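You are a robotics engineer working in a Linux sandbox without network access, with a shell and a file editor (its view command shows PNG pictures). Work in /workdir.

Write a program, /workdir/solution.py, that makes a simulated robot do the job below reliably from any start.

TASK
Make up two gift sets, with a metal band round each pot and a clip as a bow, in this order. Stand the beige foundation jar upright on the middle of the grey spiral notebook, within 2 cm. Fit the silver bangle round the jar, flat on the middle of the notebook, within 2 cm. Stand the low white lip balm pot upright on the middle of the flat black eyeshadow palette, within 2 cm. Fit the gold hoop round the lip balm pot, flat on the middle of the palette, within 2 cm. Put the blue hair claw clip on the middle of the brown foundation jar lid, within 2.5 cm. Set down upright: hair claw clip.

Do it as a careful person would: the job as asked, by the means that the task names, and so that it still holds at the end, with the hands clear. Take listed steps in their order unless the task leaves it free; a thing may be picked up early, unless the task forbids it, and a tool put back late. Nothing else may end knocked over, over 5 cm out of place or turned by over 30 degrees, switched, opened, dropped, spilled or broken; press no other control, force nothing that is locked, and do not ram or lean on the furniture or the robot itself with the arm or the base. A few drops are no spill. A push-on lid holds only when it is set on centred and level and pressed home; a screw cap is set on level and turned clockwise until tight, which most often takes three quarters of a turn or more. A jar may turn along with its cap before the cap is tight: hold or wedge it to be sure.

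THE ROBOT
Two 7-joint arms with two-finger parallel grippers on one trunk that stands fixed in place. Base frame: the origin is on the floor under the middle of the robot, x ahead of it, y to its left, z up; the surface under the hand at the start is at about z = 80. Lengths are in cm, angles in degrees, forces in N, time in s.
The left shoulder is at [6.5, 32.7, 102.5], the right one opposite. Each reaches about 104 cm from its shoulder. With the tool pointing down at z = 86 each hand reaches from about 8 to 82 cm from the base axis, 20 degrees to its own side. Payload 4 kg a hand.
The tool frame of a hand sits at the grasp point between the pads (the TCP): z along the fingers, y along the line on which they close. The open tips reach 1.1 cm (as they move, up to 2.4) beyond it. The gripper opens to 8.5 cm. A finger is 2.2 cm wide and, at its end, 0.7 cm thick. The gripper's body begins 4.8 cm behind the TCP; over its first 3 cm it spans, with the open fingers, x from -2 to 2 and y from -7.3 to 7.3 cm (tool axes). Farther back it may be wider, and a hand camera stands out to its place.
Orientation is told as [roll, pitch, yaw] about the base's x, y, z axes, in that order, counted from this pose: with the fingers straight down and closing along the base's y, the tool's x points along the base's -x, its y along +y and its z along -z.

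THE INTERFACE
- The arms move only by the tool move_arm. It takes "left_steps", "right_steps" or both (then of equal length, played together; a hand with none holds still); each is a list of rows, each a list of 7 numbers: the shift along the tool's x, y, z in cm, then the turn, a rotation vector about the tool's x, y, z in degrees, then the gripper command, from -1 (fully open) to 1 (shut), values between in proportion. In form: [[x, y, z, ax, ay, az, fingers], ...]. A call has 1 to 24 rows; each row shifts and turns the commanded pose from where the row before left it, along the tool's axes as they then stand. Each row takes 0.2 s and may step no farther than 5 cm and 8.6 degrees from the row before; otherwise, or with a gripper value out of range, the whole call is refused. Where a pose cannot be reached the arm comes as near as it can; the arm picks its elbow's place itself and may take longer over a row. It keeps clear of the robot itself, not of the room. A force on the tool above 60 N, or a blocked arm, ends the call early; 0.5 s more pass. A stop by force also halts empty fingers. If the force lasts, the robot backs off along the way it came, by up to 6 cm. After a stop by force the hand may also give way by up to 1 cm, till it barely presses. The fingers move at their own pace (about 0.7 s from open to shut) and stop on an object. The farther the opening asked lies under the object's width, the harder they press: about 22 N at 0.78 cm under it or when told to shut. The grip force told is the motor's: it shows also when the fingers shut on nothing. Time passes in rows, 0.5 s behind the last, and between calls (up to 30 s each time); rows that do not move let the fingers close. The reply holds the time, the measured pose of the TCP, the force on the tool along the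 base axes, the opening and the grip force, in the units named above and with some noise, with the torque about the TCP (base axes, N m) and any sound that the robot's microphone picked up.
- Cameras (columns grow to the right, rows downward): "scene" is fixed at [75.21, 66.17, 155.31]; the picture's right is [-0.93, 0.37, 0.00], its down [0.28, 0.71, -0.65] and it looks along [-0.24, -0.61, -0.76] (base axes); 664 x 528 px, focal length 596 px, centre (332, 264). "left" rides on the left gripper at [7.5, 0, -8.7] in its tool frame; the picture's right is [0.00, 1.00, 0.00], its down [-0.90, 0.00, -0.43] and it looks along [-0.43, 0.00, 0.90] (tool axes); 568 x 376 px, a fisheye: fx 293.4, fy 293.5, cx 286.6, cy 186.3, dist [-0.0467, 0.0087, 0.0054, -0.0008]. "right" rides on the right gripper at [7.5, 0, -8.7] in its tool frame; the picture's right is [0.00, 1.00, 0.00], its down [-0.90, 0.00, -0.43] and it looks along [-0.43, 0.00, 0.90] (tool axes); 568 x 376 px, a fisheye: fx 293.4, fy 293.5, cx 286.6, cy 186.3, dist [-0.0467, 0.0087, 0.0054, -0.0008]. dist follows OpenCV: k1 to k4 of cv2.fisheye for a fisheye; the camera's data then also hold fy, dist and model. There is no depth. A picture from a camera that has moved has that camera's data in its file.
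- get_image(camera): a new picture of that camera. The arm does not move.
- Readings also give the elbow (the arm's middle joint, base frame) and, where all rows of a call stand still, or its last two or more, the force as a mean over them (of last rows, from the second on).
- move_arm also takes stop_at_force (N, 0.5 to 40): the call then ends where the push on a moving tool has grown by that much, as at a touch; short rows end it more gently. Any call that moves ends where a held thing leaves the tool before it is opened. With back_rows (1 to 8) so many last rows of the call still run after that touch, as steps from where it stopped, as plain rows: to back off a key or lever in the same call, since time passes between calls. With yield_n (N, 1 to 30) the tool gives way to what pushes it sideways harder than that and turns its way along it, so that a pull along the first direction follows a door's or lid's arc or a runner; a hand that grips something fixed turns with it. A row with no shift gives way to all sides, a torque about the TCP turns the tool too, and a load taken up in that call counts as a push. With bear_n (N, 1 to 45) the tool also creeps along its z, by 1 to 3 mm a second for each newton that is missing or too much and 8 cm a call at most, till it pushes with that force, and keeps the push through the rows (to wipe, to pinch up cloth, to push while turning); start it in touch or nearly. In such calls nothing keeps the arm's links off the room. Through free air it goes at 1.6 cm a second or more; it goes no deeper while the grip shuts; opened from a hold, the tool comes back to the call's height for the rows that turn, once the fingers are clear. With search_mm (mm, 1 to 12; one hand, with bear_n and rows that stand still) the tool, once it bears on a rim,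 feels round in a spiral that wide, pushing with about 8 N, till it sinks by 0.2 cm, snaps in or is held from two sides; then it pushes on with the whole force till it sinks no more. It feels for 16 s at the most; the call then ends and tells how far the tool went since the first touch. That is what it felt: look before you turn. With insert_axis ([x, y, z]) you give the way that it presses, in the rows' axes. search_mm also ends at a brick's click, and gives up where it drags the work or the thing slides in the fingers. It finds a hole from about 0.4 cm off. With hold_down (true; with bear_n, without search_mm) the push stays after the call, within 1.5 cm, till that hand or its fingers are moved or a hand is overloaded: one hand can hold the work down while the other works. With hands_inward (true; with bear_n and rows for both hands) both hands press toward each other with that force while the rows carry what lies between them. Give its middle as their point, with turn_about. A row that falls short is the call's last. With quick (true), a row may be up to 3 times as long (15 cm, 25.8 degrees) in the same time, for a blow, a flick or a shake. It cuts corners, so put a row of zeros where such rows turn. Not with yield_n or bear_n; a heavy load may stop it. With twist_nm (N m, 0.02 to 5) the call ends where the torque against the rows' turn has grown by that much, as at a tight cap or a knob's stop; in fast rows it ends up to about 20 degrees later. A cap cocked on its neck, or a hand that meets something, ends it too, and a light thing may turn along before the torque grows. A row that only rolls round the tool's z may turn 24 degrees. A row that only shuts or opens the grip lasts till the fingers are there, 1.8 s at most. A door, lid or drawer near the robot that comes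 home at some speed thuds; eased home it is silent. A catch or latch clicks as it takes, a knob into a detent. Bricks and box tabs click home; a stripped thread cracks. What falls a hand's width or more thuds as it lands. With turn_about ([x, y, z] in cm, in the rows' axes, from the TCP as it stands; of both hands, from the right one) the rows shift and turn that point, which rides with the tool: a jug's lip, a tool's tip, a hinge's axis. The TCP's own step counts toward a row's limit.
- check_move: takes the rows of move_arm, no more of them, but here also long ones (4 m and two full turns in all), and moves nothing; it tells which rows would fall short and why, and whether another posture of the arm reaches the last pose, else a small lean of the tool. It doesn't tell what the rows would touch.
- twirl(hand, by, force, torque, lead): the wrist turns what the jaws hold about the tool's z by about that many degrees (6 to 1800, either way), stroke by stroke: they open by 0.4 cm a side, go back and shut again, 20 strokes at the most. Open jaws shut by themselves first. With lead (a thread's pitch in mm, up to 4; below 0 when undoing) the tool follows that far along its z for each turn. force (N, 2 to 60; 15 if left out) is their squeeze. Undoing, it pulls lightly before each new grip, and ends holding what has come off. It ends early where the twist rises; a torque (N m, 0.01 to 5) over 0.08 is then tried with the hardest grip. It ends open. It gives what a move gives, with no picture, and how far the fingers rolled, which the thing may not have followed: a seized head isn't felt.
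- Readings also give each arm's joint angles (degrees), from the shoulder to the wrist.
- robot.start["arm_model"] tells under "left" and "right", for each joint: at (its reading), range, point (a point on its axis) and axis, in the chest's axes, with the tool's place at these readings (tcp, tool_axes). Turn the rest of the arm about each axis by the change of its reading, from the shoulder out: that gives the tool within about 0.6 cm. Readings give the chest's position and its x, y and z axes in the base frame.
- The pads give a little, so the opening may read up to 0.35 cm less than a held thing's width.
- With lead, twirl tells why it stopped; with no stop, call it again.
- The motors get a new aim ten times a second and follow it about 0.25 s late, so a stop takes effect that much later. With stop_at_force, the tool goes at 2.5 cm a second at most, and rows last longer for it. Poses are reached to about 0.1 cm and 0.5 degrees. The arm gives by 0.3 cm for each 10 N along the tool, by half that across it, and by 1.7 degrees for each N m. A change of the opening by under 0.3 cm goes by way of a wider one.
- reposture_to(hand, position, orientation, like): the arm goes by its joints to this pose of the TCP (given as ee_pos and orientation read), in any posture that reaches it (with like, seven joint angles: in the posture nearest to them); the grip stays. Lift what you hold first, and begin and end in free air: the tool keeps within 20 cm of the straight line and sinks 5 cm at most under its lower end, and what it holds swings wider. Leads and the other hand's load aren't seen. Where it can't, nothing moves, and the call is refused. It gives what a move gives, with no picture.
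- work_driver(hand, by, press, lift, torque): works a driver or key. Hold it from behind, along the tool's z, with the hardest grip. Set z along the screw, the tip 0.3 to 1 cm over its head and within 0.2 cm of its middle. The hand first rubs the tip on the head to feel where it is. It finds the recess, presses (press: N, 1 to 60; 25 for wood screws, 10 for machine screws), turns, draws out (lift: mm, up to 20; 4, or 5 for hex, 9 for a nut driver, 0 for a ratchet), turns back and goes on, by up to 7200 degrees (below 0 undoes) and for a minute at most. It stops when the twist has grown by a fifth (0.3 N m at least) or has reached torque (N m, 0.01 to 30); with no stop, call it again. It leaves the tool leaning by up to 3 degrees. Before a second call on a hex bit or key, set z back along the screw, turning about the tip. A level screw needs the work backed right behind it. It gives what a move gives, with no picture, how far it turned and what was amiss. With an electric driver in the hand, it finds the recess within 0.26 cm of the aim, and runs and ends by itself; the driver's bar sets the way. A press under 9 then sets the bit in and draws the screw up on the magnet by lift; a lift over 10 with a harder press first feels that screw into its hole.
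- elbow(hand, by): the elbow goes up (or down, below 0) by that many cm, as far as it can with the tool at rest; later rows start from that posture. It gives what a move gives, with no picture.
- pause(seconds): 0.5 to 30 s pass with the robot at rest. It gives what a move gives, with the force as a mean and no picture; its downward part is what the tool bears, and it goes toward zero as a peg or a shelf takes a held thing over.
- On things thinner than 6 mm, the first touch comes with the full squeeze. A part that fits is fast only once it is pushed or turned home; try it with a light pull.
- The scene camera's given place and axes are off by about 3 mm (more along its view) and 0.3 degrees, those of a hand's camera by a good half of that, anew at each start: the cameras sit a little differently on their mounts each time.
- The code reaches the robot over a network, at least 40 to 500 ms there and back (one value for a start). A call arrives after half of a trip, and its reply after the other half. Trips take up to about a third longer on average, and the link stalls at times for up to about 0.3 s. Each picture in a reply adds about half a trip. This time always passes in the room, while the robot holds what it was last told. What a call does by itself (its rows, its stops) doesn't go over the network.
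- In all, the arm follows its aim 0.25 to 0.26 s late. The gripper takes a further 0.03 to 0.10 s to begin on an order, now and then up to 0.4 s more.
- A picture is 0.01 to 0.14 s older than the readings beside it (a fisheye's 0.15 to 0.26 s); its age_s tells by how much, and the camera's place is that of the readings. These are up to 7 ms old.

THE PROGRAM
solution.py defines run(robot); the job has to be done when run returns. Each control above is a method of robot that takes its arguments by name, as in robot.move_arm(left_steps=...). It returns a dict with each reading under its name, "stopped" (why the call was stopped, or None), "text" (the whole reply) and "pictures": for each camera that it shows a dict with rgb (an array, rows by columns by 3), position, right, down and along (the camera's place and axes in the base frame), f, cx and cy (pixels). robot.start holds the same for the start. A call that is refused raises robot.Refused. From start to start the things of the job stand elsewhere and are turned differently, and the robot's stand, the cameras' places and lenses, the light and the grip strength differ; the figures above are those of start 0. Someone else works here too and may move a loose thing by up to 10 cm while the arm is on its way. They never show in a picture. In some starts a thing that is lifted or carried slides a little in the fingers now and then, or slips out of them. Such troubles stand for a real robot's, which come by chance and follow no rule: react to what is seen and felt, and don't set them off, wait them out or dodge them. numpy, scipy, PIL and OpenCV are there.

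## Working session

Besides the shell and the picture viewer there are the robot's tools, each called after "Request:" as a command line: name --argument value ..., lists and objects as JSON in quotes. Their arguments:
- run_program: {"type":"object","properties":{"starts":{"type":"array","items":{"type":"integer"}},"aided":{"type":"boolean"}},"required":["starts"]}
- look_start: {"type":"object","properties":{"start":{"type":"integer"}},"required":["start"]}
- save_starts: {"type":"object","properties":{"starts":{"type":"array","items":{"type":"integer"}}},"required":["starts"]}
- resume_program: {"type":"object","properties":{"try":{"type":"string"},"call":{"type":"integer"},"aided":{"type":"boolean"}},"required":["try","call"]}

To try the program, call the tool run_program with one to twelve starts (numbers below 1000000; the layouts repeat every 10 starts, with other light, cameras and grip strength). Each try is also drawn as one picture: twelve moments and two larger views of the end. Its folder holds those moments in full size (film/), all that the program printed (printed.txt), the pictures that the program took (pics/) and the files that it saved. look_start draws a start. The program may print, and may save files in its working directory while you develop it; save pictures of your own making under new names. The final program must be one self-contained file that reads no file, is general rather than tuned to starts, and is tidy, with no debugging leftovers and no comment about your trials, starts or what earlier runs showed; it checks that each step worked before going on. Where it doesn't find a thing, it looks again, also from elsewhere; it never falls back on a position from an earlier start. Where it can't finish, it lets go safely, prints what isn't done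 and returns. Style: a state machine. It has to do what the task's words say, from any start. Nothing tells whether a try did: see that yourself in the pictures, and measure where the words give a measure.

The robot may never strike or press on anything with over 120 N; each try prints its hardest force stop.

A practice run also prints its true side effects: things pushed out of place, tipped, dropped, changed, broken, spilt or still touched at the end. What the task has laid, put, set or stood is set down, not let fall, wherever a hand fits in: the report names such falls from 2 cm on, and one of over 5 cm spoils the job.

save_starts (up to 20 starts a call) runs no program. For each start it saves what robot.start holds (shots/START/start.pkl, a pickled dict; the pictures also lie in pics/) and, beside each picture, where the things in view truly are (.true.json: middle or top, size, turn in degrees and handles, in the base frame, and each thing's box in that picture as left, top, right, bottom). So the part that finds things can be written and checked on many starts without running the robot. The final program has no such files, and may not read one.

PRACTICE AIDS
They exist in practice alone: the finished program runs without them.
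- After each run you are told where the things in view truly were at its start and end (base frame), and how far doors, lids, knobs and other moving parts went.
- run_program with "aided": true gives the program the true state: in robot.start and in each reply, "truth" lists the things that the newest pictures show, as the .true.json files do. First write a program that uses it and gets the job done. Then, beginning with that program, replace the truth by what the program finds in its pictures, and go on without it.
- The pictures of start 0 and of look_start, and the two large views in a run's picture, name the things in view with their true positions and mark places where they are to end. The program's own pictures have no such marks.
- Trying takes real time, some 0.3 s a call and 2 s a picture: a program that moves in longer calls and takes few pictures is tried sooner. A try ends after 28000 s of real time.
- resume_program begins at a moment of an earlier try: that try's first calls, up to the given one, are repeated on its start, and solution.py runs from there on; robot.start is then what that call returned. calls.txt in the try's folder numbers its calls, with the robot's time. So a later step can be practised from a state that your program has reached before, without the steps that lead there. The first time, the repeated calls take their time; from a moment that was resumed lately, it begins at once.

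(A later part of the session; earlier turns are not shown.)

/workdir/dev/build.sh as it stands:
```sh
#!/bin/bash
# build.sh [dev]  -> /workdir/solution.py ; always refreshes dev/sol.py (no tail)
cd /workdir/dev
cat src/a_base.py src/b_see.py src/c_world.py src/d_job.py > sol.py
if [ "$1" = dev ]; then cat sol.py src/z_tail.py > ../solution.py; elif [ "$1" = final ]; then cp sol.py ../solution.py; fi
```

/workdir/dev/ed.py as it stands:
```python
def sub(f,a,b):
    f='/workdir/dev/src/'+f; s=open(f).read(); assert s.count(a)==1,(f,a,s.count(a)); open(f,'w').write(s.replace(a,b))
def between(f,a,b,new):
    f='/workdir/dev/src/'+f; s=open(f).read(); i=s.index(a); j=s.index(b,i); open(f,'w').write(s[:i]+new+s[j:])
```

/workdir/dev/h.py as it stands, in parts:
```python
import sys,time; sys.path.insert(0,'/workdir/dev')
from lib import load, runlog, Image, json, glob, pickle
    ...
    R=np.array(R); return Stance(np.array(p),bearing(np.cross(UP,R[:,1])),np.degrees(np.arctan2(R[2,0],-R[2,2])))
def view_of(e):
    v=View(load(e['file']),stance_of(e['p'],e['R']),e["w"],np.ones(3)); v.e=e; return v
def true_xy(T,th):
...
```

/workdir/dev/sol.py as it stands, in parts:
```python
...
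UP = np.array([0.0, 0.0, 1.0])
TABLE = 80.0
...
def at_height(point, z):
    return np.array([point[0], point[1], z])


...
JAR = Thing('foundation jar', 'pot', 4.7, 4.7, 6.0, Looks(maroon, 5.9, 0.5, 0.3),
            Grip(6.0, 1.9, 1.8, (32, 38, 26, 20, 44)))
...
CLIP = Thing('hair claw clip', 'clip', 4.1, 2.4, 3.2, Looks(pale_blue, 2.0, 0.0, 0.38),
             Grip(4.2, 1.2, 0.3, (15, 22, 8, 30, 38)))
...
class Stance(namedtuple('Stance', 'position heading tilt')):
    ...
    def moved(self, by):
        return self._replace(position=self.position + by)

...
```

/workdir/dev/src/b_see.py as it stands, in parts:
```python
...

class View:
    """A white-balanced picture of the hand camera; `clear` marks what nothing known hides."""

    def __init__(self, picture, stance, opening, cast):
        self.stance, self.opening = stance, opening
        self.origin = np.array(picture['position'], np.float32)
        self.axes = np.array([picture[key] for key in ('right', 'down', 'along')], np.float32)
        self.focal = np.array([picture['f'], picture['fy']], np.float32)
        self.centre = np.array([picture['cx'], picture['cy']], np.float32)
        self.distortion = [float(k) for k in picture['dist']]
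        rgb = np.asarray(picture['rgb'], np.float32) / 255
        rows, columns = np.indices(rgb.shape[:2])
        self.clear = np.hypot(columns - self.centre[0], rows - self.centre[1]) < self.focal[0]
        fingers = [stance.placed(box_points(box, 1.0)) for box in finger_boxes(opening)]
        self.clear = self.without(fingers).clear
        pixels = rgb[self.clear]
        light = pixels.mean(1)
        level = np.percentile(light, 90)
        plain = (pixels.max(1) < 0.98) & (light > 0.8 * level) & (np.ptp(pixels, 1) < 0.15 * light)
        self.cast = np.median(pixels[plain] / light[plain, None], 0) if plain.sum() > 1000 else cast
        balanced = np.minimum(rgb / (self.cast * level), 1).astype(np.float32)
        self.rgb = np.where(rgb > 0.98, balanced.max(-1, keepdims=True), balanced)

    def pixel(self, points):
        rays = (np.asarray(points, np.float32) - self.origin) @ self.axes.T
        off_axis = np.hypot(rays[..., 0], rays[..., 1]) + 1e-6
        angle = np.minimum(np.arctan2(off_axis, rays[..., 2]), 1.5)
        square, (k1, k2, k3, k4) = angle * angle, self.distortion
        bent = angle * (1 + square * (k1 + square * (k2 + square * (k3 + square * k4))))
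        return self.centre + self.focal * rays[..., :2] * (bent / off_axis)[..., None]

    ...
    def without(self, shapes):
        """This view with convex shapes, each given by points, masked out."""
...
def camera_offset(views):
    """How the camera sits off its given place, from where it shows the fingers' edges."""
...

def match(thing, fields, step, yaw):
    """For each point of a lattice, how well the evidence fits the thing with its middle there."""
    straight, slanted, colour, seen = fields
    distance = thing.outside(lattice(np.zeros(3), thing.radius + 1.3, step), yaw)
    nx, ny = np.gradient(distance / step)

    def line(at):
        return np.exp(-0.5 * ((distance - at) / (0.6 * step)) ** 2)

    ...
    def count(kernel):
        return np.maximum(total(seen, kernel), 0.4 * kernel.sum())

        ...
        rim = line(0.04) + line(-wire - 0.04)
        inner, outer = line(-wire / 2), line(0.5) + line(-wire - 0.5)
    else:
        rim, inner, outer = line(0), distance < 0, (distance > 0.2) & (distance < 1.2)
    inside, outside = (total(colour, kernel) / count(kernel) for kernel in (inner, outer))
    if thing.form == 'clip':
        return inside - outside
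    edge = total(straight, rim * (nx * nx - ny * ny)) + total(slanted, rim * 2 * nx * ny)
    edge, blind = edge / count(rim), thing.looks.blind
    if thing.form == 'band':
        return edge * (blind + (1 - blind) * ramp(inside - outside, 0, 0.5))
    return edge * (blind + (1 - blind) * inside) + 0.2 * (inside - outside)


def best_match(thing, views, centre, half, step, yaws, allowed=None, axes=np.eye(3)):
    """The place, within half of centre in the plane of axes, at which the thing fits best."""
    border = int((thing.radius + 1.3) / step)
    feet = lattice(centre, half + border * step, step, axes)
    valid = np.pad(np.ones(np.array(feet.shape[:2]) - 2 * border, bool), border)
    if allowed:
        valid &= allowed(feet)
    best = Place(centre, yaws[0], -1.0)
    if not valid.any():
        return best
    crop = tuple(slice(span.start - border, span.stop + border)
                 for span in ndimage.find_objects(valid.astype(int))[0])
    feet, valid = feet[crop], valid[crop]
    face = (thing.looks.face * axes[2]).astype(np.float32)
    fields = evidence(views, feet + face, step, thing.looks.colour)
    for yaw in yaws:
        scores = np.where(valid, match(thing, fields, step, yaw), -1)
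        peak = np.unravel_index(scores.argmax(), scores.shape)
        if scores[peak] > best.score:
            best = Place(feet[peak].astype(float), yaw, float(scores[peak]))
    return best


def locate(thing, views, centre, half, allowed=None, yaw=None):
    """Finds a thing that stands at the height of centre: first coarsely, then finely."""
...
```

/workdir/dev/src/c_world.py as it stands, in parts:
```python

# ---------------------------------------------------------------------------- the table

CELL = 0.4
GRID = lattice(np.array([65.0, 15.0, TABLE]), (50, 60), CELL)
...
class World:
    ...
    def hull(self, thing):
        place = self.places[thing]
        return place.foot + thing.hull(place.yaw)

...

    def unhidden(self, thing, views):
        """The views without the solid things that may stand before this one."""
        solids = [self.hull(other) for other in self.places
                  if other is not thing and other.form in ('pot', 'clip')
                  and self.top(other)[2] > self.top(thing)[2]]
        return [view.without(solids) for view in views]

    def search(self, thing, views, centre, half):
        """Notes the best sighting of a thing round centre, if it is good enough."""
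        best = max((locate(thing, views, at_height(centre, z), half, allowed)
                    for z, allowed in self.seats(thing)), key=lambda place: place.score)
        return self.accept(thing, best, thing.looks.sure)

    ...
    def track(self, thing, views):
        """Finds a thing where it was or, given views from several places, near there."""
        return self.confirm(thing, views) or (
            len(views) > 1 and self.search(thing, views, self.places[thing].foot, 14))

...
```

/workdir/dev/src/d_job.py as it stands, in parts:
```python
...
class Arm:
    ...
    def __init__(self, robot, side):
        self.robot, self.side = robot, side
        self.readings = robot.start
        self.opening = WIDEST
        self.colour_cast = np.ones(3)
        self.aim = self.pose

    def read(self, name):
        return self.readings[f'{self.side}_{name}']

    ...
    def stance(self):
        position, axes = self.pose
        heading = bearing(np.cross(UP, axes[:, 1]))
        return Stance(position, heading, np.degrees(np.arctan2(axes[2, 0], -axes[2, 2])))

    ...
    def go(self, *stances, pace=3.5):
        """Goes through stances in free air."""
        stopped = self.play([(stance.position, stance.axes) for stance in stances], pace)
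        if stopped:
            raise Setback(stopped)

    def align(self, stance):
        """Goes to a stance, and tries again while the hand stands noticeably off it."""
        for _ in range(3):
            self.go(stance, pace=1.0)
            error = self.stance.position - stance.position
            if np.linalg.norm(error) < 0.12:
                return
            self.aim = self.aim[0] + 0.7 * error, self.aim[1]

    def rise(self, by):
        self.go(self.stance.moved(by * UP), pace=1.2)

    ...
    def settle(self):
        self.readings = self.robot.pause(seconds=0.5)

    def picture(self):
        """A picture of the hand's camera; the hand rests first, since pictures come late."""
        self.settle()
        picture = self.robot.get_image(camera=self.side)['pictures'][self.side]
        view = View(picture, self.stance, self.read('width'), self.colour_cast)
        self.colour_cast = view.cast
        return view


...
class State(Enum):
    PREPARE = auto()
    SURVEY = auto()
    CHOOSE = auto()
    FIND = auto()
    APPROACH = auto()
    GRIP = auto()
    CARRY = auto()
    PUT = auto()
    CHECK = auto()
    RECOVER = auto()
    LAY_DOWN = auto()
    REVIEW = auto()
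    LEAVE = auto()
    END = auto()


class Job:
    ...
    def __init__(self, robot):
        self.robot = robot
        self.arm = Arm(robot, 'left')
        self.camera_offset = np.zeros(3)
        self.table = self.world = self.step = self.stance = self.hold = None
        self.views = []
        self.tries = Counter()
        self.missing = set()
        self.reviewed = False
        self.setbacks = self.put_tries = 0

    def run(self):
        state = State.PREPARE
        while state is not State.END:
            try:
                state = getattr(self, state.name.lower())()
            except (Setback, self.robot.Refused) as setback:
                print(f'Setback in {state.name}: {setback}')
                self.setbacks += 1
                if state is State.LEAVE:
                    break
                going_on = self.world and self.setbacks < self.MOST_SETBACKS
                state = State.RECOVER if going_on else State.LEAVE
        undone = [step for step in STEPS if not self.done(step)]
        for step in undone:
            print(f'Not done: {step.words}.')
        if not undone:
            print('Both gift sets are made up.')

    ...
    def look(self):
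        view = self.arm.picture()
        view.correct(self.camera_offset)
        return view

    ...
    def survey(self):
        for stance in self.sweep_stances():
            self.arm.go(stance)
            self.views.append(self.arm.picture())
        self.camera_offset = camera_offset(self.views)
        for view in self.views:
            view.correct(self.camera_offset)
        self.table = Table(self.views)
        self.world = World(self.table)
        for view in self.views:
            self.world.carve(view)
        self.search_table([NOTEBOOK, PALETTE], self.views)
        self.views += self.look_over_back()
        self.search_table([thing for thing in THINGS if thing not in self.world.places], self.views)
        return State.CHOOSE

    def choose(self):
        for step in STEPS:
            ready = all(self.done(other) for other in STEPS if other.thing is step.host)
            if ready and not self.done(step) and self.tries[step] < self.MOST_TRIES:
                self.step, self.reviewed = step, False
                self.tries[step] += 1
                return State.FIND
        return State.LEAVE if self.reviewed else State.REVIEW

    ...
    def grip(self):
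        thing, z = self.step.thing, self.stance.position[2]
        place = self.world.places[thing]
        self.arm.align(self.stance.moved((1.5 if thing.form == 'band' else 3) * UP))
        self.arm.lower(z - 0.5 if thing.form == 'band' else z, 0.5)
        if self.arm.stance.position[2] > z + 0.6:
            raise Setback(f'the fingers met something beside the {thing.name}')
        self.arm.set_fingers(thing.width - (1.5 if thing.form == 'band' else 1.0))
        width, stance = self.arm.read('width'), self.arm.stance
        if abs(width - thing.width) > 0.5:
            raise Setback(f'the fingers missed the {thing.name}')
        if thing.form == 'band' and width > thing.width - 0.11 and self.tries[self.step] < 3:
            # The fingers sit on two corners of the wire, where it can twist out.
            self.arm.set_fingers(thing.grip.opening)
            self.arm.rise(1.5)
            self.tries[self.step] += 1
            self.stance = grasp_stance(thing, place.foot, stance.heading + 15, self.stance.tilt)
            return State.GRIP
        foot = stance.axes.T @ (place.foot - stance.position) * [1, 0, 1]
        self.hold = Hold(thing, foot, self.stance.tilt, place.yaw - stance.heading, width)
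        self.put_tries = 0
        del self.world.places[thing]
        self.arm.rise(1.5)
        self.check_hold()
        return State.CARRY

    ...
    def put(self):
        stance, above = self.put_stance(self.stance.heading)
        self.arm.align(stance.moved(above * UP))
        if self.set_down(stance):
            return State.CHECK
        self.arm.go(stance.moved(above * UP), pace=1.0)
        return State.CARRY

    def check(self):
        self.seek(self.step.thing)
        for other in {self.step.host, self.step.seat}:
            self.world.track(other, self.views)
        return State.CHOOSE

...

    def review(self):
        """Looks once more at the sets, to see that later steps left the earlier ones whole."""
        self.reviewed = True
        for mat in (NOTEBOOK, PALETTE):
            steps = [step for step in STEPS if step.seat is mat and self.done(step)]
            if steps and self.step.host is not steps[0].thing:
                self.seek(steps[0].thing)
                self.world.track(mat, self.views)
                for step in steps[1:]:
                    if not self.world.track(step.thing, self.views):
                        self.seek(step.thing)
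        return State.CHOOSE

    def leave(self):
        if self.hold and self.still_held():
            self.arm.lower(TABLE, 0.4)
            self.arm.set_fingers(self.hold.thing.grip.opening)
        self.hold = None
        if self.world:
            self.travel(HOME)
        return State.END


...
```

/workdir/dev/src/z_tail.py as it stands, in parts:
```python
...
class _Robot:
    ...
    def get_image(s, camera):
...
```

```bash
cd /workdir/dev; cat > /tmp/e1.py <<'E'
import sys; sys.path.insert(0,'/workdir/dev')
from ed import *
between('b_see.py',"        pixels = rgb[self.clear]\n","    def pixel(self",'''        pixels = rgb[self.clear]
        level = np.percentile(pixels.mean(1), 90)
        self.cast = colour_cast(pixels, level) if cast is None else cast
        balanced = np.minimum(rgb / (self.cast * level), 1).astype(np.float32)
        self.rgb = np.where(rgb > 0.98, balanced.max(-1, keepdims=True), balanced)

''')
sub('b_see.py','''class View:
''','''def colour_cast(pixels, level):
    """The camera's tint, from the bright and nearly grey pixels of a picture of the table."""
    light = pixels.mean(1)
    plain = (pixels.max(1) < 0.98) & (light > 0.8 * level) & (np.ptp(pixels, 1) < 0.15 * light)
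    return np.median(pixels[plain] / light[plain, None], 0) if plain.sum() > 1000 else np.ones(3)


class View:
''')
sub('b_see.py','def match(thing, fields, step, yaw):','def match(thing, fields, step, yaw, blind):')
sub('b_see.py','''    edge, blind = edge / count(rim), thing.looks.blind
''','''    edge /= count(rim)
''')
sub('b_see.py','''    for yaw in yaws:
        scores = np.where(valid, match(thing, fields, step, yaw), -1)
''','''    # A shiny band's colour stands out only against the white table.
    blind = 1 if thing.form == 'band' and centre[2] > TABLE else thing.looks.blind
    for yaw in yaws:
        scores = np.where(valid, match(thing, fields, step, yaw, blind), -1)
''')
sub('c_world.py','''        best = max((locate(thing, views, at_height(centre, z), half, allowed)
''','''        views = self.unhidden(thing, views)
        best = max((locate(thing, views, at_height(centre, z), half, allowed)
''')
between('c_world.py','    def unhidden(','    def search(','''    def unhidden(self, thing, views):
        """The views without the solid things that may stand before this one."""
        top = self.top(thing)[2] if thing in self.places else TABLE + thing.height
        solids = [self.hull(other) for other in self.places
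                  if other is not thing and other.form in ('pot', 'clip')
                  and self.top(other)[2] > top and (other, thing) != (JAR, CLIP)]
        return [view.without(solids) for view in views]

''')
sub('d_job.py','''        self.colour_cast = np.ones(3)
''','')
between('d_job.py','    def align(','    def rise(','')
between('d_job.py','    def picture(','\n\n# ------','''    def picture(self, cast=None):
        """A picture of the hand's camera; the hand rests first, since pictures come late."""
        self.settle()
        picture = self.robot.get_image(camera=self.side)['pictures'][self.side]
        return View(picture, self.stance, self.read('width'), cast)
''')
sub('d_job.py','''        self.camera_offset = np.zeros(3)
''','''        self.camera_offset, self.colour_cast = np.zeros(3), None
''')
sub('d_job.py','''        view = self.arm.picture()
        view.correct''','''        view = self.arm.picture(self.colour_cast)
        view.correct''')
sub('d_job.py','''        self.camera_offset = camera_offset(self.views)
''','''        self.camera_offset = camera_offset(self.views)
        self.colour_cast = np.median([view.cast for view in self.views], 0)
''')
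sub('d_job.py',"self.arm.align(self.stance.moved((1.5 if thing.form == 'band' else 3) * UP))","self.arm.go(self.stance.moved((1.5 if thing.form == 'band' else 3) * UP), pace=1.0)")
sub('d_job.py',"self.arm.align(stance.moved(above * UP))","self.arm.go(stance.moved(above * UP), pace=1.0)")
between('d_job.py','    def review(','    def leave(','')
sub('d_job.py','    REVIEW = auto()\n','')
sub('d_job.py','        self.reviewed = False\n','')
sub('d_job.py','self.step, self.reviewed = step, False','self.step = step')
sub('d_job.py','State.LEAVE if self.reviewed else State.REVIEW','State.LEAVE')
sub('d_job.py','''        for other in {self.step.host, self.step.seat}:
            self.world.track(other, self.views)
''','''        # The clip hides the lid that it stands on.
        if self.step.thing is not CLIP:
            for other in {self.step.host, self.step.seat}:
                self.world.track(other, self.views)
''')
E
python /tmp/e1.py && sed -i 's/e\["w"\],np.ones(3))/e["w"],cast)/; s/def view_of(e):/def view_of(e,cast=None):/' h.py && ./build.sh dev && python -c "import sys; sys.path.insert(0,'/workdir'); import solution"
```

```text
(no output)
```

Request:
run_program --starts '[21,22,23,24,25,26,27,28,29]' --aided true

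```text
start 21: the program ran to its end; ended at 295 s after 166 calls; force stops 0; side effects: none; picture: runs/011_start21/film.png
truly, at the start (base frame, cm): foundation jar middle [77.0, 37.4, 82.8], turned -120.0 degrees; spiral notebook middle [54.4, 1.8, 80.7], turned -139.0 degrees; bangle middle [82.3, 0.7, 80.2], turned 25.0 degrees; eyeshadow palette middle [59.0, 21.6, 80.4], turned -135.0 degrees; hoop earring middle [74.8, 9.9, 80.2], turned -29.0 degrees; hair claw clip middle [70.1, 20.1, 81.6], turned -125.0 degrees; foundation jar lid middle [77.0, 37.4, 84.7], turned -120.0 degrees; notebook cover middle [55.1, 1.6, 81.0], turned to -0.0 degrees (shut 0.0, open 180.0)
truly, at the end (base frame, cm): foundation jar middle [54.9, 1.4, 83.9], turned -123.0 degrees; spiral notebook middle [54.4, 1.8, 80.7], turned -139.0 degrees; bangle middle [54.9, 1.4, 81.3], turned 32.0 degrees; lip balm pot middle [59.0, 21.7, 82.6], turned -127.0 degrees; eyeshadow palette middle [59.0, 21.6, 80.4], turned -135.0 degrees; hoop earring middle [58.9, 21.8, 81.7], turned -28.0 degrees; hair claw clip middle [54.4, 1.9, 88.7], turned -128.0 degrees; foundation jar lid middle [54.9, 1.4, 85.8], turned -123.0 degrees; lip balm pot lid middle [59.0, 21.7, 83.6], turned -127.0 degrees; eyeshadow palette lid middle [59.0, 21.6, 81.3], turned to -0.0 degrees (shut 0.0, open 120.0); perfume bottle cap middle [70.7, 28.0, 85.9], turned -120.0 degrees; hair claw jaw middle [55.4, 1.1, 88.5], turned to -0.0 degrees (shut 0.0, open 50.0); perfume bottle middle [70.7, 28.0, 83.1], turned -120.0 degrees; hair cream tube middle [79.2, 27.9, 96.7], turned -117.0 degrees; hair claw clip middle [72.4, 23.6, 81.2], turned -147.0 degrees; notebook cover middle [55.1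, 1.6, 81.0], turned to -0.0 degrees (shut 0.0, open 180.0)
truly, parts that move: notebook cover turns from 0 (shut) to 180 (open) degrees: -0 at the start, -0 to -0 on the way, -0 at the end; eyeshadow palette lid turns from 0 (shut) to 120 (open) degrees: -0 at the start, -0 to -0 on the way, -0 at the end; hair claw jaw turns from 0 (shut) to 50 (open) degrees: -0 at the start, -0 to -0 on the way, -0 at the end; hair claw jaw turns from 0 (shut) to 50 (open) degrees: -0 at the start, -0 to -0 on the way, -0 at the end; hair claw jaw turns from 0 (shut) to 50 (open) degrees: -0 at the start, -0 to -0 on the way, -0 at the end; hair claw jaw turns from 0 (shut) to 50 (open) degrees: -0 at the start, -0 to -0 on the way, -0 at the end; hair claw jaw turns from 0 (shut) to 50 (open) degrees: -0 at the start, -0 to -0 on the way, -0 at the end; trinket box lid turns from 0 (shut) to 110 (open) degrees: 21.8 at the start, 21.8 to 21.8 on the way, 21.8 at the end
[bangle 118s] Setback in APPROACH: the bangle is no longer where it was
[clip 295s] Both gift sets are made up.

start 22: the program ran to its end; ended at 284 s after 194 calls; force stops 0; side effects: none; picture: runs/011_start22/film.png
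truly, at the start (base frame, cm): foundation jar middle [77.0, 30.3, 82.8], turned -120.0 degrees; spiral notebook middle [52.0, -5.2, 80.7], turned -135.0 degrees; bangle middle [71.0, 3.4, 80.2], turned 124.0 degrees; lip balm pot middle [75.1, 25.7, 81.1], turned -125.0 degrees; eyeshadow palette middle [57.6, 9.8, 80.4], turned -46.0 degrees; hoop earring middle [80.5, -0.9, 80.2], turned 22.0 degrees; hair claw clip middle [70.1, 13.1, 81.6], turned -125.0 degrees; foundation jar lid middle [77.0, 30.3, 84.7], turned -120.0 degrees; notebook cover middle [52.7, -5.3, 81.0], turned to -0.0 degrees (shut 0.0, open 180.0); perfume bottle cap middle [70.7, 20.9, 85.9], turned -120.0 degrees; eyeshadow palette lid middle [57.6, 9.8, 81.3], turned to -0.0 degrees (shut 0.0, open 120.0); perfume bottle middle [70.7, 20.9, 83.1], turned -120.0 degrees; hair cream tube middle [79.2, 20.8, 96.7], turned -117.0 degrees; lip balm pot lid middle [75.1, 25.7, 82.1], turned -125.0 degrees; hair claw clip middle [72.4, 16.5, 81.2], turned -147.0 degrees; hair claw jaw middle [71.1, 12.3, 81.4], turned to -0.0 degrees (shut 0.0, open 50.0)
truly, at the end (base frame, cm): foundation jar middle [78.3, 31.6, 82.8], turned -120.0 degrees; spiral notebook middle [52.0, -5.2, 80.7], turned -135.0 degrees; bangle middle [71.0, 3.4, 80.2], turned 124.0 degrees; lip balm pot middle [75.1, 25.7, 81.1], turned -125.0 degrees; eyeshadow palette middle [57.6, 9.8, 80.4], turned -46.0 degrees; hoop earring middle [80.5, -0.9, 80.2], turned 22.0 degrees; hair claw clip middle [70.1, 13.1, 81.6], turned -125.0 degrees; foundation jar lid middle [78.3, 31.6, 84.7], turned -120.0 degrees; eyeshadow palette lid middle [57.6, 9.8, 81.3], turned to -0.0 degrees (shut 0.0, open 120.0); perfume bottle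 cap middle [70.7, 20.9, 85.9], turned -120.0 degrees; perfume bottle middle [70.7, 20.9, 83.1], turned -120.0 degrees; hair cream tube middle [79.2, 20.8, 96.7], turned -117.0 degrees; lip balm pot lid middle [75.1, 25.7, 82.1], turned -125.0 degrees; hair claw clip middle [72.4, 16.5, 81.2], turned -147.0 degrees; notebook cover middle [52.7, -5.3, 81.0], turned to -0.0 degrees (shut 0.0, open 180.0); hair claw jaw middle [71.1, 12.3, 81.4], turned to -0.0 degrees (shut 0.0, open 50.0)
truly, parts that move: notebook cover turns from 0 (shut) to 180 (open) degrees: -0 at the start, -0 to -0 on the way, -0 at the end; eyeshadow palette lid turns from 0 (shut) to 120 (open) degrees: -0 at the start, -0 to -0 on the way, -0 at the end; hair claw jaw turns from 0 (shut) to 50 (open) degrees: -0 at the start, -0 to -0 on the way, -0 at the end; hair claw jaw turns from 0 (shut) to 50 (open) degrees: -0 at the start, -0 to -0 on the way, -0 at the end; hair claw jaw turns from 0 (shut) to 50 (open) degrees: -0 at the start, -0 to -0 on the way, -0 at the end; hair claw jaw turns from 0 (shut) to 50 (open) degrees: -0 at the start, -0 to -0 on the way, -0 at the end; hair claw jaw turns from 0 (shut) to 50 (open) degrees: -0 at the start, -0 to -0 on the way, -0 at the end; trinket box lid turns from 0 (shut) to 110 (open) degrees: 21.8 at the start, 21.8 to 21.8 on the way, 21.8 at the end
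[jar 82s] Setback in FIND: the foundation jar is not to be seen
[jar 114s] Setback in FIND: the foundation jar is not to be seen
[jar 149s] Setback in FIND: the foundation jar is not to be seen
[pot 171s] Setback in GRIP: the fingers met something beside the lip balm pot
[pot 185s] Setback in GRIP: the fingers met something beside the lip balm pot
[pot 199s] Setback in GRIP: the fingers met something beside the lip balm pot
[pot 214s] Setback in GRIP: the fingers met something beside the lip balm pot
[pot 228s] Setback in GRIP: the fingers met something beside the lip balm pot
[pot 243s] Setback in GRIP: the fingers met something beside the lip balm pot
[pot 257s] Setback in GRIP: the fingers met something beside the lip balm pot
[pot 272s] Setback in GRIP: the fingers met something beside the lip balm pot
[pot 284s] Not done: stand the foundation jar on the notebook.
[pot 284s] Not done: fit the bangle round the jar.
[pot 284s] Not done: stand the lip balm pot on the palette.
[pot 284s] Not done: fit the hoop round the lip balm pot.
[pot 284s] Not done: put the hair claw clip on the lid of the jar.

start 23: the program ran to its end; ended at 290 s after 169 calls; force stops 0; side effects: none; picture: runs/011_start23/film.png
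truly, at the start (base frame, cm): foundation jar middle [73.5, 33.9, 82.8], turned -120.0 degrees; spiral notebook middle [54.3, -7.5, 80.7], turned 48.0 degrees; bangle middle [60.5, 8.9, 80.2], turned 22.0 degrees; lip balm pot middle [71.6, 29.3, 81.1], turned -125.0 degrees; eyeshadow palette middle [55.5, 18.0, 80.4], turned -135.0 degrees; hoop earring middle [74.5, -0.4, 80.2], turned 15.0 degrees; hair claw clip middle [66.5, 16.6, 81.6], turned -125.0 degrees; foundation jar lid middle [73.5, 33.9, 84.7], turned -120.0 degrees; notebook cover middle [53.6, -7.4, 81.0], turned to -0.0 degrees (shut 0.0, open 180.0); eyeshadow palette lid middle [55.5, 18.1, 81.3], turned to -0.0 degrees (shut 0.0, open 120.0); perfume bottle cap middle [67.2, 24.4, 85.9], turned -120.0 degrees; hair cream tube middle [75.7, 24.4, 96.7], turned -117.0 degrees; perfume bottle middle [67.2, 24.4, 83.1], turned -120.0 degrees; lip balm pot lid middle [71.6, 29.3, 82.1], turned -125.0 degrees; hair claw clip middle [68.9, 20.1, 81.2], turned -147.0 degrees; hair claw jaw middle [67.6, 15.9, 81.4], turned to -0.0 degrees (shut 0.0, open 50.0)
truly, at the end (base frame, cm): foundation jar middle [53.1, -7.2, 83.9], turned -120.0 degrees; spiral notebook middle [54.3, -7.5, 80.7], turned 48.0 degrees; bangle middle [53.1, -7.1, 81.3], turned 25.0 degrees; lip balm pot middle [55.9, 18.2, 82.6], turned -127.0 degrees; eyeshadow palette middle [55.5, 18.0, 80.4], turned -135.0 degrees; hoop earring middle [55.9, 18.4, 81.7], turned 0.0 degrees; hair claw clip middle [52.4, -7.0, 88.7], turned -130.0 degrees; foundation jar lid middle [53.1, -7.2, 85.8], turned -120.0 degrees; lip balm pot lid middle [55.9, 18.2, 83.6], turned -127.0 degrees; eyeshadow palette lid middle [55.5, 18.1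, 81.3], turned to -0.0 degrees (shut 0.0, open 120.0); perfume bottle cap middle [67.2, 24.4, 85.9], turned -120.0 degrees; perfume bottle middle [67.2, 24.4, 83.1], turned -120.0 degrees; hair cream tube middle [75.7, 24.4, 96.7], turned -117.0 degrees; hair claw jaw middle [53.3, -7.8, 88.5], turned to -0.0 degrees (shut 0.0, open 50.0); hair claw clip middle [68.9, 20.1, 81.2], turned -147.0 degrees; hair claw jaw middle [69.4, 19.2, 80.9], turned to -0.0 degrees (shut 0.0, open 50.0)
truly, parts that move: notebook cover turns from 0 (shut) to 180 (open) degrees: -0 at the start, -0 to -0 on the way, -0 at the end; eyeshadow palette lid turns from 0 (shut) to 120 (open) degrees: -0 at the start, -0 to -0 on the way, -0 at the end; hair claw jaw turns from 0 (shut) to 50 (open) degrees: -0 at the start, -0 to -0 on the way, -0 at the end; hair claw jaw turns from 0 (shut) to 50 (open) degrees: -0 at the start, -0 to -0 on the way, -0 at the end; hair claw jaw turns from 0 (shut) to 50 (open) degrees: -0 at the start, -0 to -0 on the way, -0 at the end; hair claw jaw turns from 0 (shut) to 50 (open) degrees: -0 at the start, -0 to -0 on the way, -0 at the end; trinket box lid turns from 0 (shut) to 110 (open) degrees: 21.8 at the start, 21.8 to 21.8 on the way, 21.8 at the end; hair cream tube flip lid turns from 0 (shut) to 150 (open) degrees: -0 at the start, -0 to -0 on the way, -0 at the end
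[bangle 117s] Setback in APPROACH: the bangle is no longer where it was
[clip 290s] Both gift sets are made up.

start 24: the program ran to its end; ended at 934 s after 474 calls; force stops 0; side effects: bangle tipped; picture: runs/011_start24/film.png
truly, at the start (base frame, cm): foundation jar middle [77.0, 30.3, 82.8], turned -120.0 degrees; spiral notebook middle [61.4, -14.3, 80.7], turned 132.0 degrees; bangle middle [65.8, 4.9, 80.2], turned -135.0 degrees; lip balm pot middle [75.1, 25.7, 81.1], turned -125.0 degrees; eyeshadow palette middle [61.1, 13.4, 80.4], turned -139.0 degrees; hoop earring middle [78.7, -1.8, 80.2], turned -32.0 degrees; hair claw clip middle [70.1, 13.1, 81.6], turned -125.0 degrees; foundation jar lid middle [77.0, 30.3, 84.7], turned -120.0 degrees; notebook cover middle [61.2, -15.0, 81.0], turned to -0.0 degrees (shut 0.0, open 180.0); eyeshadow palette lid middle [61.1, 13.5, 81.3], turned to -0.0 degrees (shut 0.0, open 120.0); perfume bottle cap middle [70.7, 20.9, 85.9], turned -120.0 degrees; hair claw jaw middle [71.1, 12.3, 81.4], turned to -0.0 degrees (shut 0.0, open 50.0); perfume bottle middle [70.7, 20.9, 83.1], turned -120.0 degrees; hair cream tube middle [79.2, 20.8, 96.7], turned -117.0 degrees; hair claw jaw middle [73.0, 15.6, 80.9], turned to -0.0 degrees (shut 0.0, open 50.0); hair claw jaw middle [76.8, 10.8, 81.0], turned to -0.0 degrees (shut 0.0, open 50.0)
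truly, at the end (base frame, cm): 
truly, parts that move: notebook cover turns from 0 (shut) to 180 (open) degrees: -0 at the start, -0 to -0 on the way, -0 at the end; eyeshadow palette lid turns from 0 (shut) to 120 (open) degrees: -0 at the start, -0 to -0 on the way, -0 at the end; hair claw jaw turns from 0 (shut) to 50 (open) degrees: -0 at the start, -0 to -0 on the way, -0 at the end; hair claw jaw turns from 0 (shut) to 50 (open) degrees: -0 at the start, -0 to -0 on the way, -0 at the end; hair claw jaw turns from 0 (shut) to 50 (open) degrees: -0 at the start, -0 to -0 on the way, -0 at the end; hair claw jaw turns from 0 (shut) to 50 (open) degrees: -0 at the start, -0 to -0 on the way, -0 at the end; hair claw jaw turns from 0 (shut) to 50 (open) degrees: -0 at the start, -0 to -0 on the way, -0 at the end; trinket box lid turns from 0 (shut) to 110 (open) degrees: 21.8 at the start, 21.8 to 21.8 on the way, 21.8 at the end
[bangle 193s] Setback in CARRY: the bangle does not go into its place
[bangle 297s] Setback in CARRY: the bangle does not go into its place
[bangle 394s] Setback in CARRY: the bangle does not go into its place
[bangle 487s] Setback in CARRY: the bangle does not go into its place
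[bangle 585s] Setback in CARRY: the bangle does not go into its place
[bangle 672s] Setback in CARRY: the bangle does not go into its place
[bangle 766s] Setback in CARRY: the bangle does not go into its place
[clip 934s] Not done: fit the bangle round the jar.

start 25: the program ran to its end; ended at 368 s after 205 calls; force stops 0; side effects: foundation tipped; foundation was dropped, not set down; foundation jar was let fall 74 cm into its place; picture: runs/011_start25/film.png
truly, at the start (base frame, cm): foundation jar middle [73.5, 33.9, 82.8], turned -120.0 degrees; spiral notebook middle [48.5, -1.7, 80.7], turned -135.0 degrees; bangle middle [60.6, 7.4, 80.2], turned 61.0 degrees; lip balm pot middle [71.6, 29.3, 81.1], turned -125.0 degrees; eyeshadow palette middle [55.5, 18.0, 80.4], turned -135.0 degrees; hoop earring middle [74.6, -4.9, 80.2], turned -166.0 degrees; hair claw clip middle [66.5, 16.6, 81.6], turned -125.0 degrees; foundation jar lid middle [73.5, 33.9, 84.7], turned -120.0 degrees; notebook cover middle [49.2, -1.8, 81.0], turned to -0.0 degrees (shut 0.0, open 180.0); eyeshadow palette lid middle [55.5, 18.1, 81.3], turned to -0.0 degrees (shut 0.0, open 120.0); perfume bottle cap middle [67.2, 24.4, 85.9], turned -120.0 degrees; hair cream tube middle [75.7, 24.4, 96.7], turned -117.0 degrees; perfume bottle middle [67.2, 24.4, 83.1], turned -120.0 degrees; lip balm pot lid middle [71.6, 29.3, 82.1], turned -125.0 degrees; hair claw clip middle [68.9, 20.1, 81.2], turned -147.0 degrees; hair claw jaw middle [67.6, 15.9, 81.4], turned to -0.0 degrees (shut 0.0, open 50.0)
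truly, at the end (base frame, cm): foundation jar middle [48.0, 30.4, 7.9], turned 171.0 degrees; spiral notebook middle [48.5, -1.7, 80.7], turned -135.0 degrees; bangle middle [60.6, 7.4, 80.2], turned 61.0 degrees; lip balm pot middle [55.9, 18.1, 82.6], turned -127.0 degrees; eyeshadow palette middle [55.5, 18.0, 80.4], turned -135.0 degrees; hoop earring middle [56.0, 18.1, 81.7], turned 145.0 degrees; hair claw clip middle [65.9, 17.0, 81.6], turned -125.0 degrees; foundation jar lid middle [46.8, 30.8, 6.5], turned 171.0 degrees; lip balm pot lid middle [55.9, 18.1, 83.6], turned -127.0 degrees; eyeshadow palette lid middle [55.5, 18.1, 81.3], turned to -0.0 degrees (shut 0.0, open 120.0); perfume bottle cap middle [67.2, 24.4, 85.9], turned -120.0 degrees; perfume bottle middle [67.2, 24.4, 83.1], turned -120.0 degrees; hair cream tube middle [75.7, 24.4, 96.7], turned -117.0 degrees; hair claw jaw middle [67.0, 16.3, 81.4], turned to -0.0 degrees (shut 0.0, open 50.0); hair claw clip middle [68.9, 20.1, 81.2], turned -147.0 degrees; hair claw jaw middle [69.4, 19.2, 80.9], turned to -0.0 degrees (shut 0.0, open 50.0)
truly, parts that move: notebook cover turns from 0 (shut) to 180 (open) degrees: -0 at the start, -0 to -0 on the way, -0 at the end; eyeshadow palette lid turns from 0 (shut) to 120 (open) degrees: -0 at the start, -0 to -0 on the way, -0 at the end; hair claw jaw turns from 0 (shut) to 50 (open) degrees: -0 at the start, -0 to -0 on the way, -0 at the end; hair claw jaw turns from 0 (shut) to 50 (open) degrees: -0 at the start, -0 to -0 on the way, -0 at the end; hair claw jaw turns from 0 (shut) to 50 (open) degrees: -0 at the start, -0 to -0 on the way, -0 at the end; hair claw jaw turns from 0 (shut) to 50 (open) degrees: -0 at the start, -0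 to -0 on the way, -0 at the end; hair claw jaw turns from 0 (shut) to 50 (open) degrees: -0 at the start, -0 to -0 on the way, -0 at the end; trinket box lid turns from 0 (shut) to 110 (open) degrees: 21.8 at the start, 21.8 to 21.8 on the way, 21.8 at the end
[jar 87s] Setback in CARRY: stopped in row 11 (left hand): the held thing left the tool; the commanded pose is now the measured one
[jar 113s] Setback in APPROACH: the foundation jar is no longer where it was
[jar 169s] Setback in FIND: the foundation jar is not to be seen
[jar 238s] Setback in FIND: the foundation jar is not to be seen
[hoop 309s] Setback in CARRY: stopped in row 12 (left hand): the held thing left the tool; the commanded pose is now the measured one
[hoop 368s] Not done: stand the foundation jar on the notebook.
[hoop 368s] Not done: fit the bangle round the jar.
[hoop 368s] Not done: put the hair claw clip on the lid of the jar.

start 26: the program ran to its end; ended at 308 s after 200 calls; force stops 0; side effects: none; picture: runs/011_start26/film.png
truly, at the start (base frame, cm): foundation jar middle [69.9, 37.4, 82.8], turned -120.0 degrees; spiral notebook middle [54.1, -8.6, 80.7], turned 50.0 degrees; bangle middle [64.3, 10.1, 80.2], turned -8.0 degrees; lip balm pot middle [68.0, 32.8, 81.1], turned -125.0 degrees; eyeshadow palette middle [51.8, 18.7, 80.4], turned -49.0 degrees; hoop earring middle [74.5, 0.6, 80.2], turned 141.0 degrees; hair claw clip middle [63.0, 20.2, 81.6], turned -125.0 degrees; foundation jar lid middle [69.9, 37.4, 84.7], turned -120.0 degrees; perfume bottle cap middle [63.6, 28.0, 85.9], turned -120.0 degrees; hair cream tube middle [72.1, 27.9, 96.7], turned -117.0 degrees; perfume bottle middle [63.6, 28.0, 83.1], turned -120.0 degrees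; lip balm pot lid middle [68.0, 32.8, 82.1], turned -125.0 degrees; eyeshadow palette lid middle [51.7, 18.7, 81.3], turned to -0.0 degrees (shut 0.0, open 120.0); notebook cover middle [53.3, -8.5, 81.0], turned to -0.0 degrees (shut 0.0, open 180.0); hair claw clip middle [65.4, 23.6, 81.2], turned -147.0 degrees; cologne bottle cap middle [78.4, 30.8, 90.2], turned -115.0 degrees
truly, at the end (base frame, cm): foundation jar middle [71.4, 38.5, 82.8], turned -122.0 degrees; spiral notebook middle [54.1, -8.6, 80.7], turned 50.0 degrees; bangle middle [64.3, 10.1, 80.2], turned -8.0 degrees; lip balm pot middle [68.0, 32.8, 81.1], turned -125.0 degrees; eyeshadow palette middle [51.8, 18.7, 80.4], turned -49.0 degrees; hoop earring middle [74.5, 0.6, 80.2], turned 141.0 degrees; hair claw clip middle [63.0, 20.2, 81.6], turned -125.0 degrees; foundation jar lid middle [71.4, 38.5, 84.7], turned -122.0 degrees; eyeshadow palette lid middle [51.7, 18.7, 81.3], turned to -0.0 degrees (shut 0.0, open 120.0); perfume bottle cap middle [63.6, 28.0, 85.9], turned -120.0 degrees; hair cream tube middle [72.1, 27.9, 96.7], turned -117.0 degrees; perfume bottle middle [63.6, 28.0, 83.1], turned -120.0 degrees; hair claw jaw middle [64.0, 19.4, 81.4], turned to -0.0 degrees (shut 0.0, open 50.0); hair claw clip middle [65.4, 23.6, 81.2], turned -147.0 degrees; lip balm pot lid middle [68.0, 32.8, 82.1], turned -125.0 degrees; hair claw jaw middle [65.9, 22.7, 80.9], turned to -0.0 degrees (shut 0.0, open 50.0)
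truly, parts that move: eyeshadow palette lid turns from 0 (shut) to 120 (open) degrees: -0 at the start, -0 to -0 on the way, -0 at the end; notebook cover turns from 0 (shut) to 180 (open) degrees: -0 at the start, -0 to -0 on the way, -0 at the end; hair claw jaw turns from 0 (shut) to 50 (open) degrees: -0 at the start, -0 to -0 on the way, -0 at the end; hair claw jaw turns from 0 (shut) to 50 (open) degrees: -0 at the start, -0 to -0 on the way, -0 at the end; hair claw jaw turns from 0 (shut) to 50 (open) degrees: -0 at the start, -0 to -0 on the way, -0 at the end; hair claw jaw turns from 0 (shut) to 50 (open) degrees: -0 at the start, -0 to -0 on the way, -0 at the end; hair claw jaw turns from 0 (shut) to 50 (open) degrees: -0 at the start, -0 to -0 on the way, -0 at the end; trinket box lid turns from 0 (shut) to 110 (open) degrees: 21.8 at the start, 21.8 to 21.8 on the way, 21.8 at the end
[jar 94s] Setback in FIND: the foundation jar is not to be seen
[jar 132s] Setback in FIND: the foundation jar is not to be seen
[jar 172s] Setback in FIND: the foundation jar is not to be seen
[pot 194s] Setback in GRIP: the fingers met something beside the lip balm pot
[pot 208s] Setback in GRIP: the fingers met something beside the lip balm pot
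[pot 222s] Setback in GRIP: the fingers met something beside the lip balm pot
[pot 236s] Setback in GRIP: the fingers met something beside the lip balm pot
[pot 253s] Setback in GRIP: the fingers met something beside the lip balm pot
[pot 267s] Setback in GRIP: the fingers met something beside the lip balm pot
[pot 281s] Setback in GRIP: the fingers met something beside the lip balm pot
[pot 295s] Setback in GRIP: the fingers met something beside the lip balm pot
[pot 308s] Not done: stand the foundation jar on the notebook.
[pot 308s] Not done: fit the bangle round the jar.
[pot 308s] Not done: stand the lip balm pot on the palette.
[pot 308s] Not done: fit the hoop round the lip balm pot.
[pot 308s] Not done: put the hair claw clip on the lid of the jar.

start 27: the program ran to its end; ended at 422 s after 237 calls; force stops 0; side effects: claw blue tipped; picture: runs/011_start27/film.png
truly, at the start (base frame, cm): foundation jar middle [77.0, 37.4, 82.8], turned -120.0 degrees; spiral notebook middle [52.0, 1.9, 80.7], turned -135.0 degrees; bangle middle [76.9, -2.6, 80.2], turned 167.0 degrees; lip balm pot middle [75.1, 32.8, 81.1], turned -125.0 degrees; eyeshadow palette middle [59.3, 19.8, 80.4], turned 35.0 degrees; hoop earring middle [66.5, 12.5, 80.2], turned 96.0 degrees; hair claw clip middle [70.1, 20.2, 81.6], turned -125.0 degrees; foundation jar lid middle [77.0, 37.4, 84.7], turned -120.0 degrees; notebook cover middle [52.7, 1.7, 81.0], turned to -0.0 degrees (shut 0.0, open 180.0); eyeshadow palette lid middle [59.3, 19.8, 81.3], turned to -0.0 degrees (shut 0.0, open 120.0)
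truly, at the end (base frame, cm): foundation jar middle [52.7, 1.5, 83.9], turned -126.0 degrees; spiral notebook middle [52.0, 1.9, 80.7], turned -135.0 degrees; bangle middle [47.8, -3.8, 81.3], turned 156.0 degrees; lip balm pot middle [59.3, 19.9, 82.6], turned -123.0 degrees; eyeshadow palette middle [59.3, 19.8, 80.4], turned 35.0 degrees; hoop earring middle [59.3, 19.8, 81.7], turned 97.0 degrees; hair claw clip middle [52.2, 0.9, 89.1], turned 94.0 degrees; foundation jar lid middle [52.7, 1.5, 85.8], turned -126.0 degrees; lip balm pot lid middle [59.3, 19.9, 83.6], turned -123.0 degrees; eyeshadow palette lid middle [59.3, 19.8, 81.3], turned to -0.0 degrees (shut 0.0, open 120.0); perfume bottle cap middle [70.7, 28.0, 85.9], turned -120.0 degrees; hair claw jaw middle [53.5, 1.2, 89.1], turned to -0.0 degrees (shut 0.0, open 50.0); perfume bottle middle [70.7, 28.0, 83.1], turned -120.0 degrees; hair cream tube middle [79.2, 27.9, 96.7], turned -117.0 degrees; notebook cover middle [52.7, 1.7, 81.0], turned to -0.0 degrees (shut 0.0, open 180.0); hair claw clip middle [72.4, 23.6, 81.2], turned -147.0 degrees
truly, parts that move: notebook cover turns from 0 (shut) to 180 (open) degrees: -0 at the start, -0 to -0 on the way, -0 at the end; eyeshadow palette lid turns from 0 (shut) to 120 (open) degrees: -0 at the start, -0 to -0 on the way, -0 at the end; hair claw jaw turns from 0 (shut) to 50 (open) degrees: -0 at the start, -0 to -0 on the way, -0 at the end; hair claw jaw turns from 0 (shut) to 50 (open) degrees: -0 at the start, -0 to -0 on the way, -0 at the end; hair claw jaw turns from 0 (shut) to 50 (open) degrees: -0 at the start, -0 to -0 on the way, -0 at the end; hair claw jaw turns from 0 (shut) to 50 (open) degrees: -0 at the start, -0 to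 -0 on the way, -0 at the end; hair claw jaw turns from 0 (shut) to 50 (open) degrees: -0 at the start, -0 to -0 on the way, -0 at the end; trinket box lid turns from 0 (shut) to 110 (open) degrees: 21.8 at the start, 21.8 to 21.8 on the way, 21.8 at the end
[clip 259s] Setback in CARRY: the hair claw clip has slipped out
[clip 278s] Setback in APPROACH: the hand has no room to grip the hair claw clip
[clip 307s] Setback in CARRY: the foundation jar is no longer where it was
[clip 377s] Setback in APPROACH: the hair claw clip has moved
[clip 422s] Both gift sets are made up.

start 28: the program ran to its end; ended at 266 s after 167 calls; force stops 0; side effects: none; picture: runs/011_start28/film.png
truly, at the start (base frame, cm): foundation jar middle [73.5, 33.9, 82.8], turned -120.0 degrees; spiral notebook middle [48.5, -1.7, 80.7], turned -135.0 degrees; bangle middle [69.7, -7.1, 80.2], turned -26.0 degrees; lip balm pot middle [71.6, 29.3, 81.1], turned -125.0 degrees; eyeshadow palette middle [55.5, 18.0, 80.4], turned -135.0 degrees; hoop earring middle [77.3, -0.8, 80.2], turned -175.0 degrees; hair claw clip middle [66.5, 16.6, 81.6], turned -125.0 degrees; foundation jar lid middle [73.5, 33.9, 84.7], turned -120.0 degrees; notebook cover middle [49.2, -1.8, 81.0], turned to -0.0 degrees (shut 0.0, open 180.0); perfume bottle cap middle [67.2, 24.4, 85.9], turned -120.0 degrees; hair cream tube middle [75.7, 24.4, 96.7], turned -117.0 degrees; perfume bottle middle [67.2, 24.4, 83.1], turned -120.0 degrees; eyeshadow palette lid middle [55.5, 18.1, 81.3], turned to -0.0 degrees (shut 0.0, open 120.0); lip balm pot lid middle [71.6, 29.3, 82.1], turned -125.0 degrees; hair claw clip middle [68.9, 20.1, 81.2], turned -147.0 degrees; hair claw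 jaw middle [69.4, 19.2, 80.9], turned to -0.0 degrees (shut 0.0, open 50.0)
truly, at the end (base frame, cm): foundation jar middle [49.2, -2.0, 83.9], turned -119.0 degrees; spiral notebook middle [48.5, -1.7, 80.7], turned -135.0 degrees; bangle middle [49.3, -2.1, 81.3], turned -23.0 degrees; lip balm pot middle [55.6, 18.0, 82.6], turned -127.0 degrees; eyeshadow palette middle [55.5, 18.0, 80.4], turned -135.0 degrees; hoop earring middle [55.6, 18.0, 81.7], turned -140.0 degrees; hair claw clip middle [48.6, -1.8, 88.7], turned -124.0 degrees; foundation jar lid middle [49.2, -2.0, 85.8], turned -119.0 degrees; lip balm pot lid middle [55.6, 18.0, 83.6], turned -127.0 degrees; eyeshadow palette lid middle [55.5, 18.1, 81.3], turned to -0.0 degrees (shut 0.0, open 120.0); perfume bottle cap middle [67.2, 24.4, 85.9], turned -120.0 degrees; perfume bottle middle [67.2, 24.4, 83.1], turned -120.0 degrees; hair cream tube middle [75.7, 24.4, 96.7], turned -117.0 degrees; hair claw jaw middle [49.6, -2.5, 88.5], turned to -0.0 degrees (shut 0.0, open 50.0); hair claw clip middle [68.9, 20.1, 81.2], turned -147.0 degrees; hair claw jaw middle [69.4, 19.2, 80.9], turned to -0.0 degrees (shut 0.0, open 50.0)
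truly, parts that move: notebook cover turns from 0 (shut) to 180 (open) degrees: -0 at the start, -0 to -0 on the way, -0 at the end; eyeshadow palette lid turns from 0 (shut) to 120 (open) degrees: -0 at the start, -0 to -0 on the way, -0 at the end; hair claw jaw turns from 0 (shut) to 50 (open) degrees: -0 at the start, -0 to -0 on the way, -0 at the end; hair claw jaw turns from 0 (shut) to 50 (open) degrees: -0 at the start, -0 to -0 on the way, -0 at the end; hair claw jaw turns from 0 (shut) to 50 (open) degrees: -0 at the start, -0 to -0 on the way, -0 at the end; hair claw jaw turns from 0 (shut) to 50 (open) degrees: -0 at the start, -0 to -0 on the way, -0 at the end; hair claw jaw turns from 0 (shut) to 50 (open) degrees: -0 at the start, -0 to -0 on the way, -0 at the end; trinket box lid turns from 0 (shut) to 110 (open) degrees: 21.8 at the start, 21.8 to 21.8 on the way, 21.8 at the end
[bangle 113s] Setback in GRIP: stopped in row 2 (left hand): the held thing left the tool; the commanded pose is now the measured one
[clip 266s] Both gift sets are made up.

start 29: the program ran to its end; ended at 309 s after 171 calls; force stops 0; side effects: none; picture: runs/011_start29/film.png
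truly, at the start (base frame, cm): foundation jar middle [73.5, 33.9, 82.8], turned -120.0 degrees; spiral notebook middle [56.8, -9.9, 80.7], turned 131.0 degrees; bangle middle [66.7, 5.5, 80.2], turned 53.0 degrees; lip balm pot middle [71.6, 29.3, 81.1], turned -125.0 degrees; eyeshadow palette middle [55.5, 18.0, 80.4], turned -135.0 degrees; hoop earring middle [75.6, -2.6, 80.2], turned 5.0 degrees; hair claw clip middle [66.5, 16.6, 81.6], turned -125.0 degrees; foundation jar lid middle [73.5, 33.9, 84.7], turned -120.0 degrees; notebook cover middle [56.6, -10.6, 81.0], turned to -0.0 degrees (shut 0.0, open 180.0); eyeshadow palette lid middle [55.5, 18.1, 81.3], turned to -0.0 degrees (shut 0.0, open 120.0); perfume bottle cap middle [67.2, 24.4, 85.9], turned -120.0 degrees; hair cream tube middle [75.7, 24.4, 96.7], turned -117.0 degrees; perfume bottle middle [67.2, 24.4, 83.1], turned -120.0 degrees; lip balm pot lid middle [71.6, 29.3, 82.1], turned -125.0 degrees; hair claw clip middle [68.9, 20.1, 81.2], turned -147.0 degrees; hair claw jaw middle [67.6, 15.9, 81.4], turned to -0.0 degrees (shut 0.0, open 50.0)
truly, at the end (base frame, cm): foundation jar middle [56.5, -10.9, 83.9], turned -121.0 degrees; spiral notebook middle [56.8, -9.9, 80.7], turned 131.0 degrees; bangle middle [56.5, -10.9, 81.3], turned 53.0 degrees; lip balm pot middle [55.7, 18.0, 82.6], turned -127.0 degrees; eyeshadow palette middle [55.5, 18.0, 80.4], turned -135.0 degrees; hoop earring middle [55.7, 18.1, 81.7], turned -14.0 degrees; hair claw clip middle [56.1, -10.4, 88.7], turned -141.0 degrees; foundation jar lid middle [56.5, -10.9, 85.8], turned -121.0 degrees; lip balm pot lid middle [55.7, 18.0, 83.6], turned -127.0 degrees; eyeshadow palette lid middle [55.5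, 18.1, 81.3], turned to -0.0 degrees (shut 0.0, open 120.0); perfume bottle cap middle [67.2, 24.4, 85.9], turned -120.0 degrees; perfume bottle middle [67.2, 24.4, 83.1], turned -120.0 degrees; hair cream tube middle [75.7, 24.4, 96.7], turned -117.0 degrees; hair claw jaw middle [56.9, -11.4, 88.5], turned to -0.0 degrees (shut 0.0, open 50.0); hair claw clip middle [68.9, 20.1, 81.2], turned -147.0 degrees; hair claw jaw middle [69.4, 19.2, 80.9], turned to -0.0 degrees (shut 0.0, open 50.0)
truly, parts that move: notebook cover turns from 0 (shut) to 180 (open) degrees: -0 at the start, -0 to -0 on the way, -0 at the end; eyeshadow palette lid turns from 0 (shut) to 120 (open) degrees: -0 at the start, -0 to -0 on the way, -0 at the end; hair claw jaw turns from 0 (shut) to 50 (open) degrees: -0 at the start, -0 to -0 on the way, -0 at the end; hair claw jaw turns from 0 (shut) to 50 (open) degrees: -0 at the start, -0 to -0 on the way, -0 at the end; hair claw jaw turns from 0 (shut) to 50 (open) degrees: -0 at the start, -0 to -0 on the way, -0 at the end; hair claw jaw turns from 0 (shut) to 50 (open) degrees: -0 at the start, -0 to -0 on the way, -0 at the end; hair claw jaw turns from 0 (shut) to 50 (open) degrees: -0 at the start, -0 to -0 on the way, -0 at the end; trinket box lid turns from 0 (shut) to 110 (open) degrees: 21.8 at the start, 21.8 to 21.8 on the way, 21.8 at the end
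[bangle 117s] Setback in APPROACH: the bangle is no longer where it was
[clip 309s] Both gift sets are made up.
```

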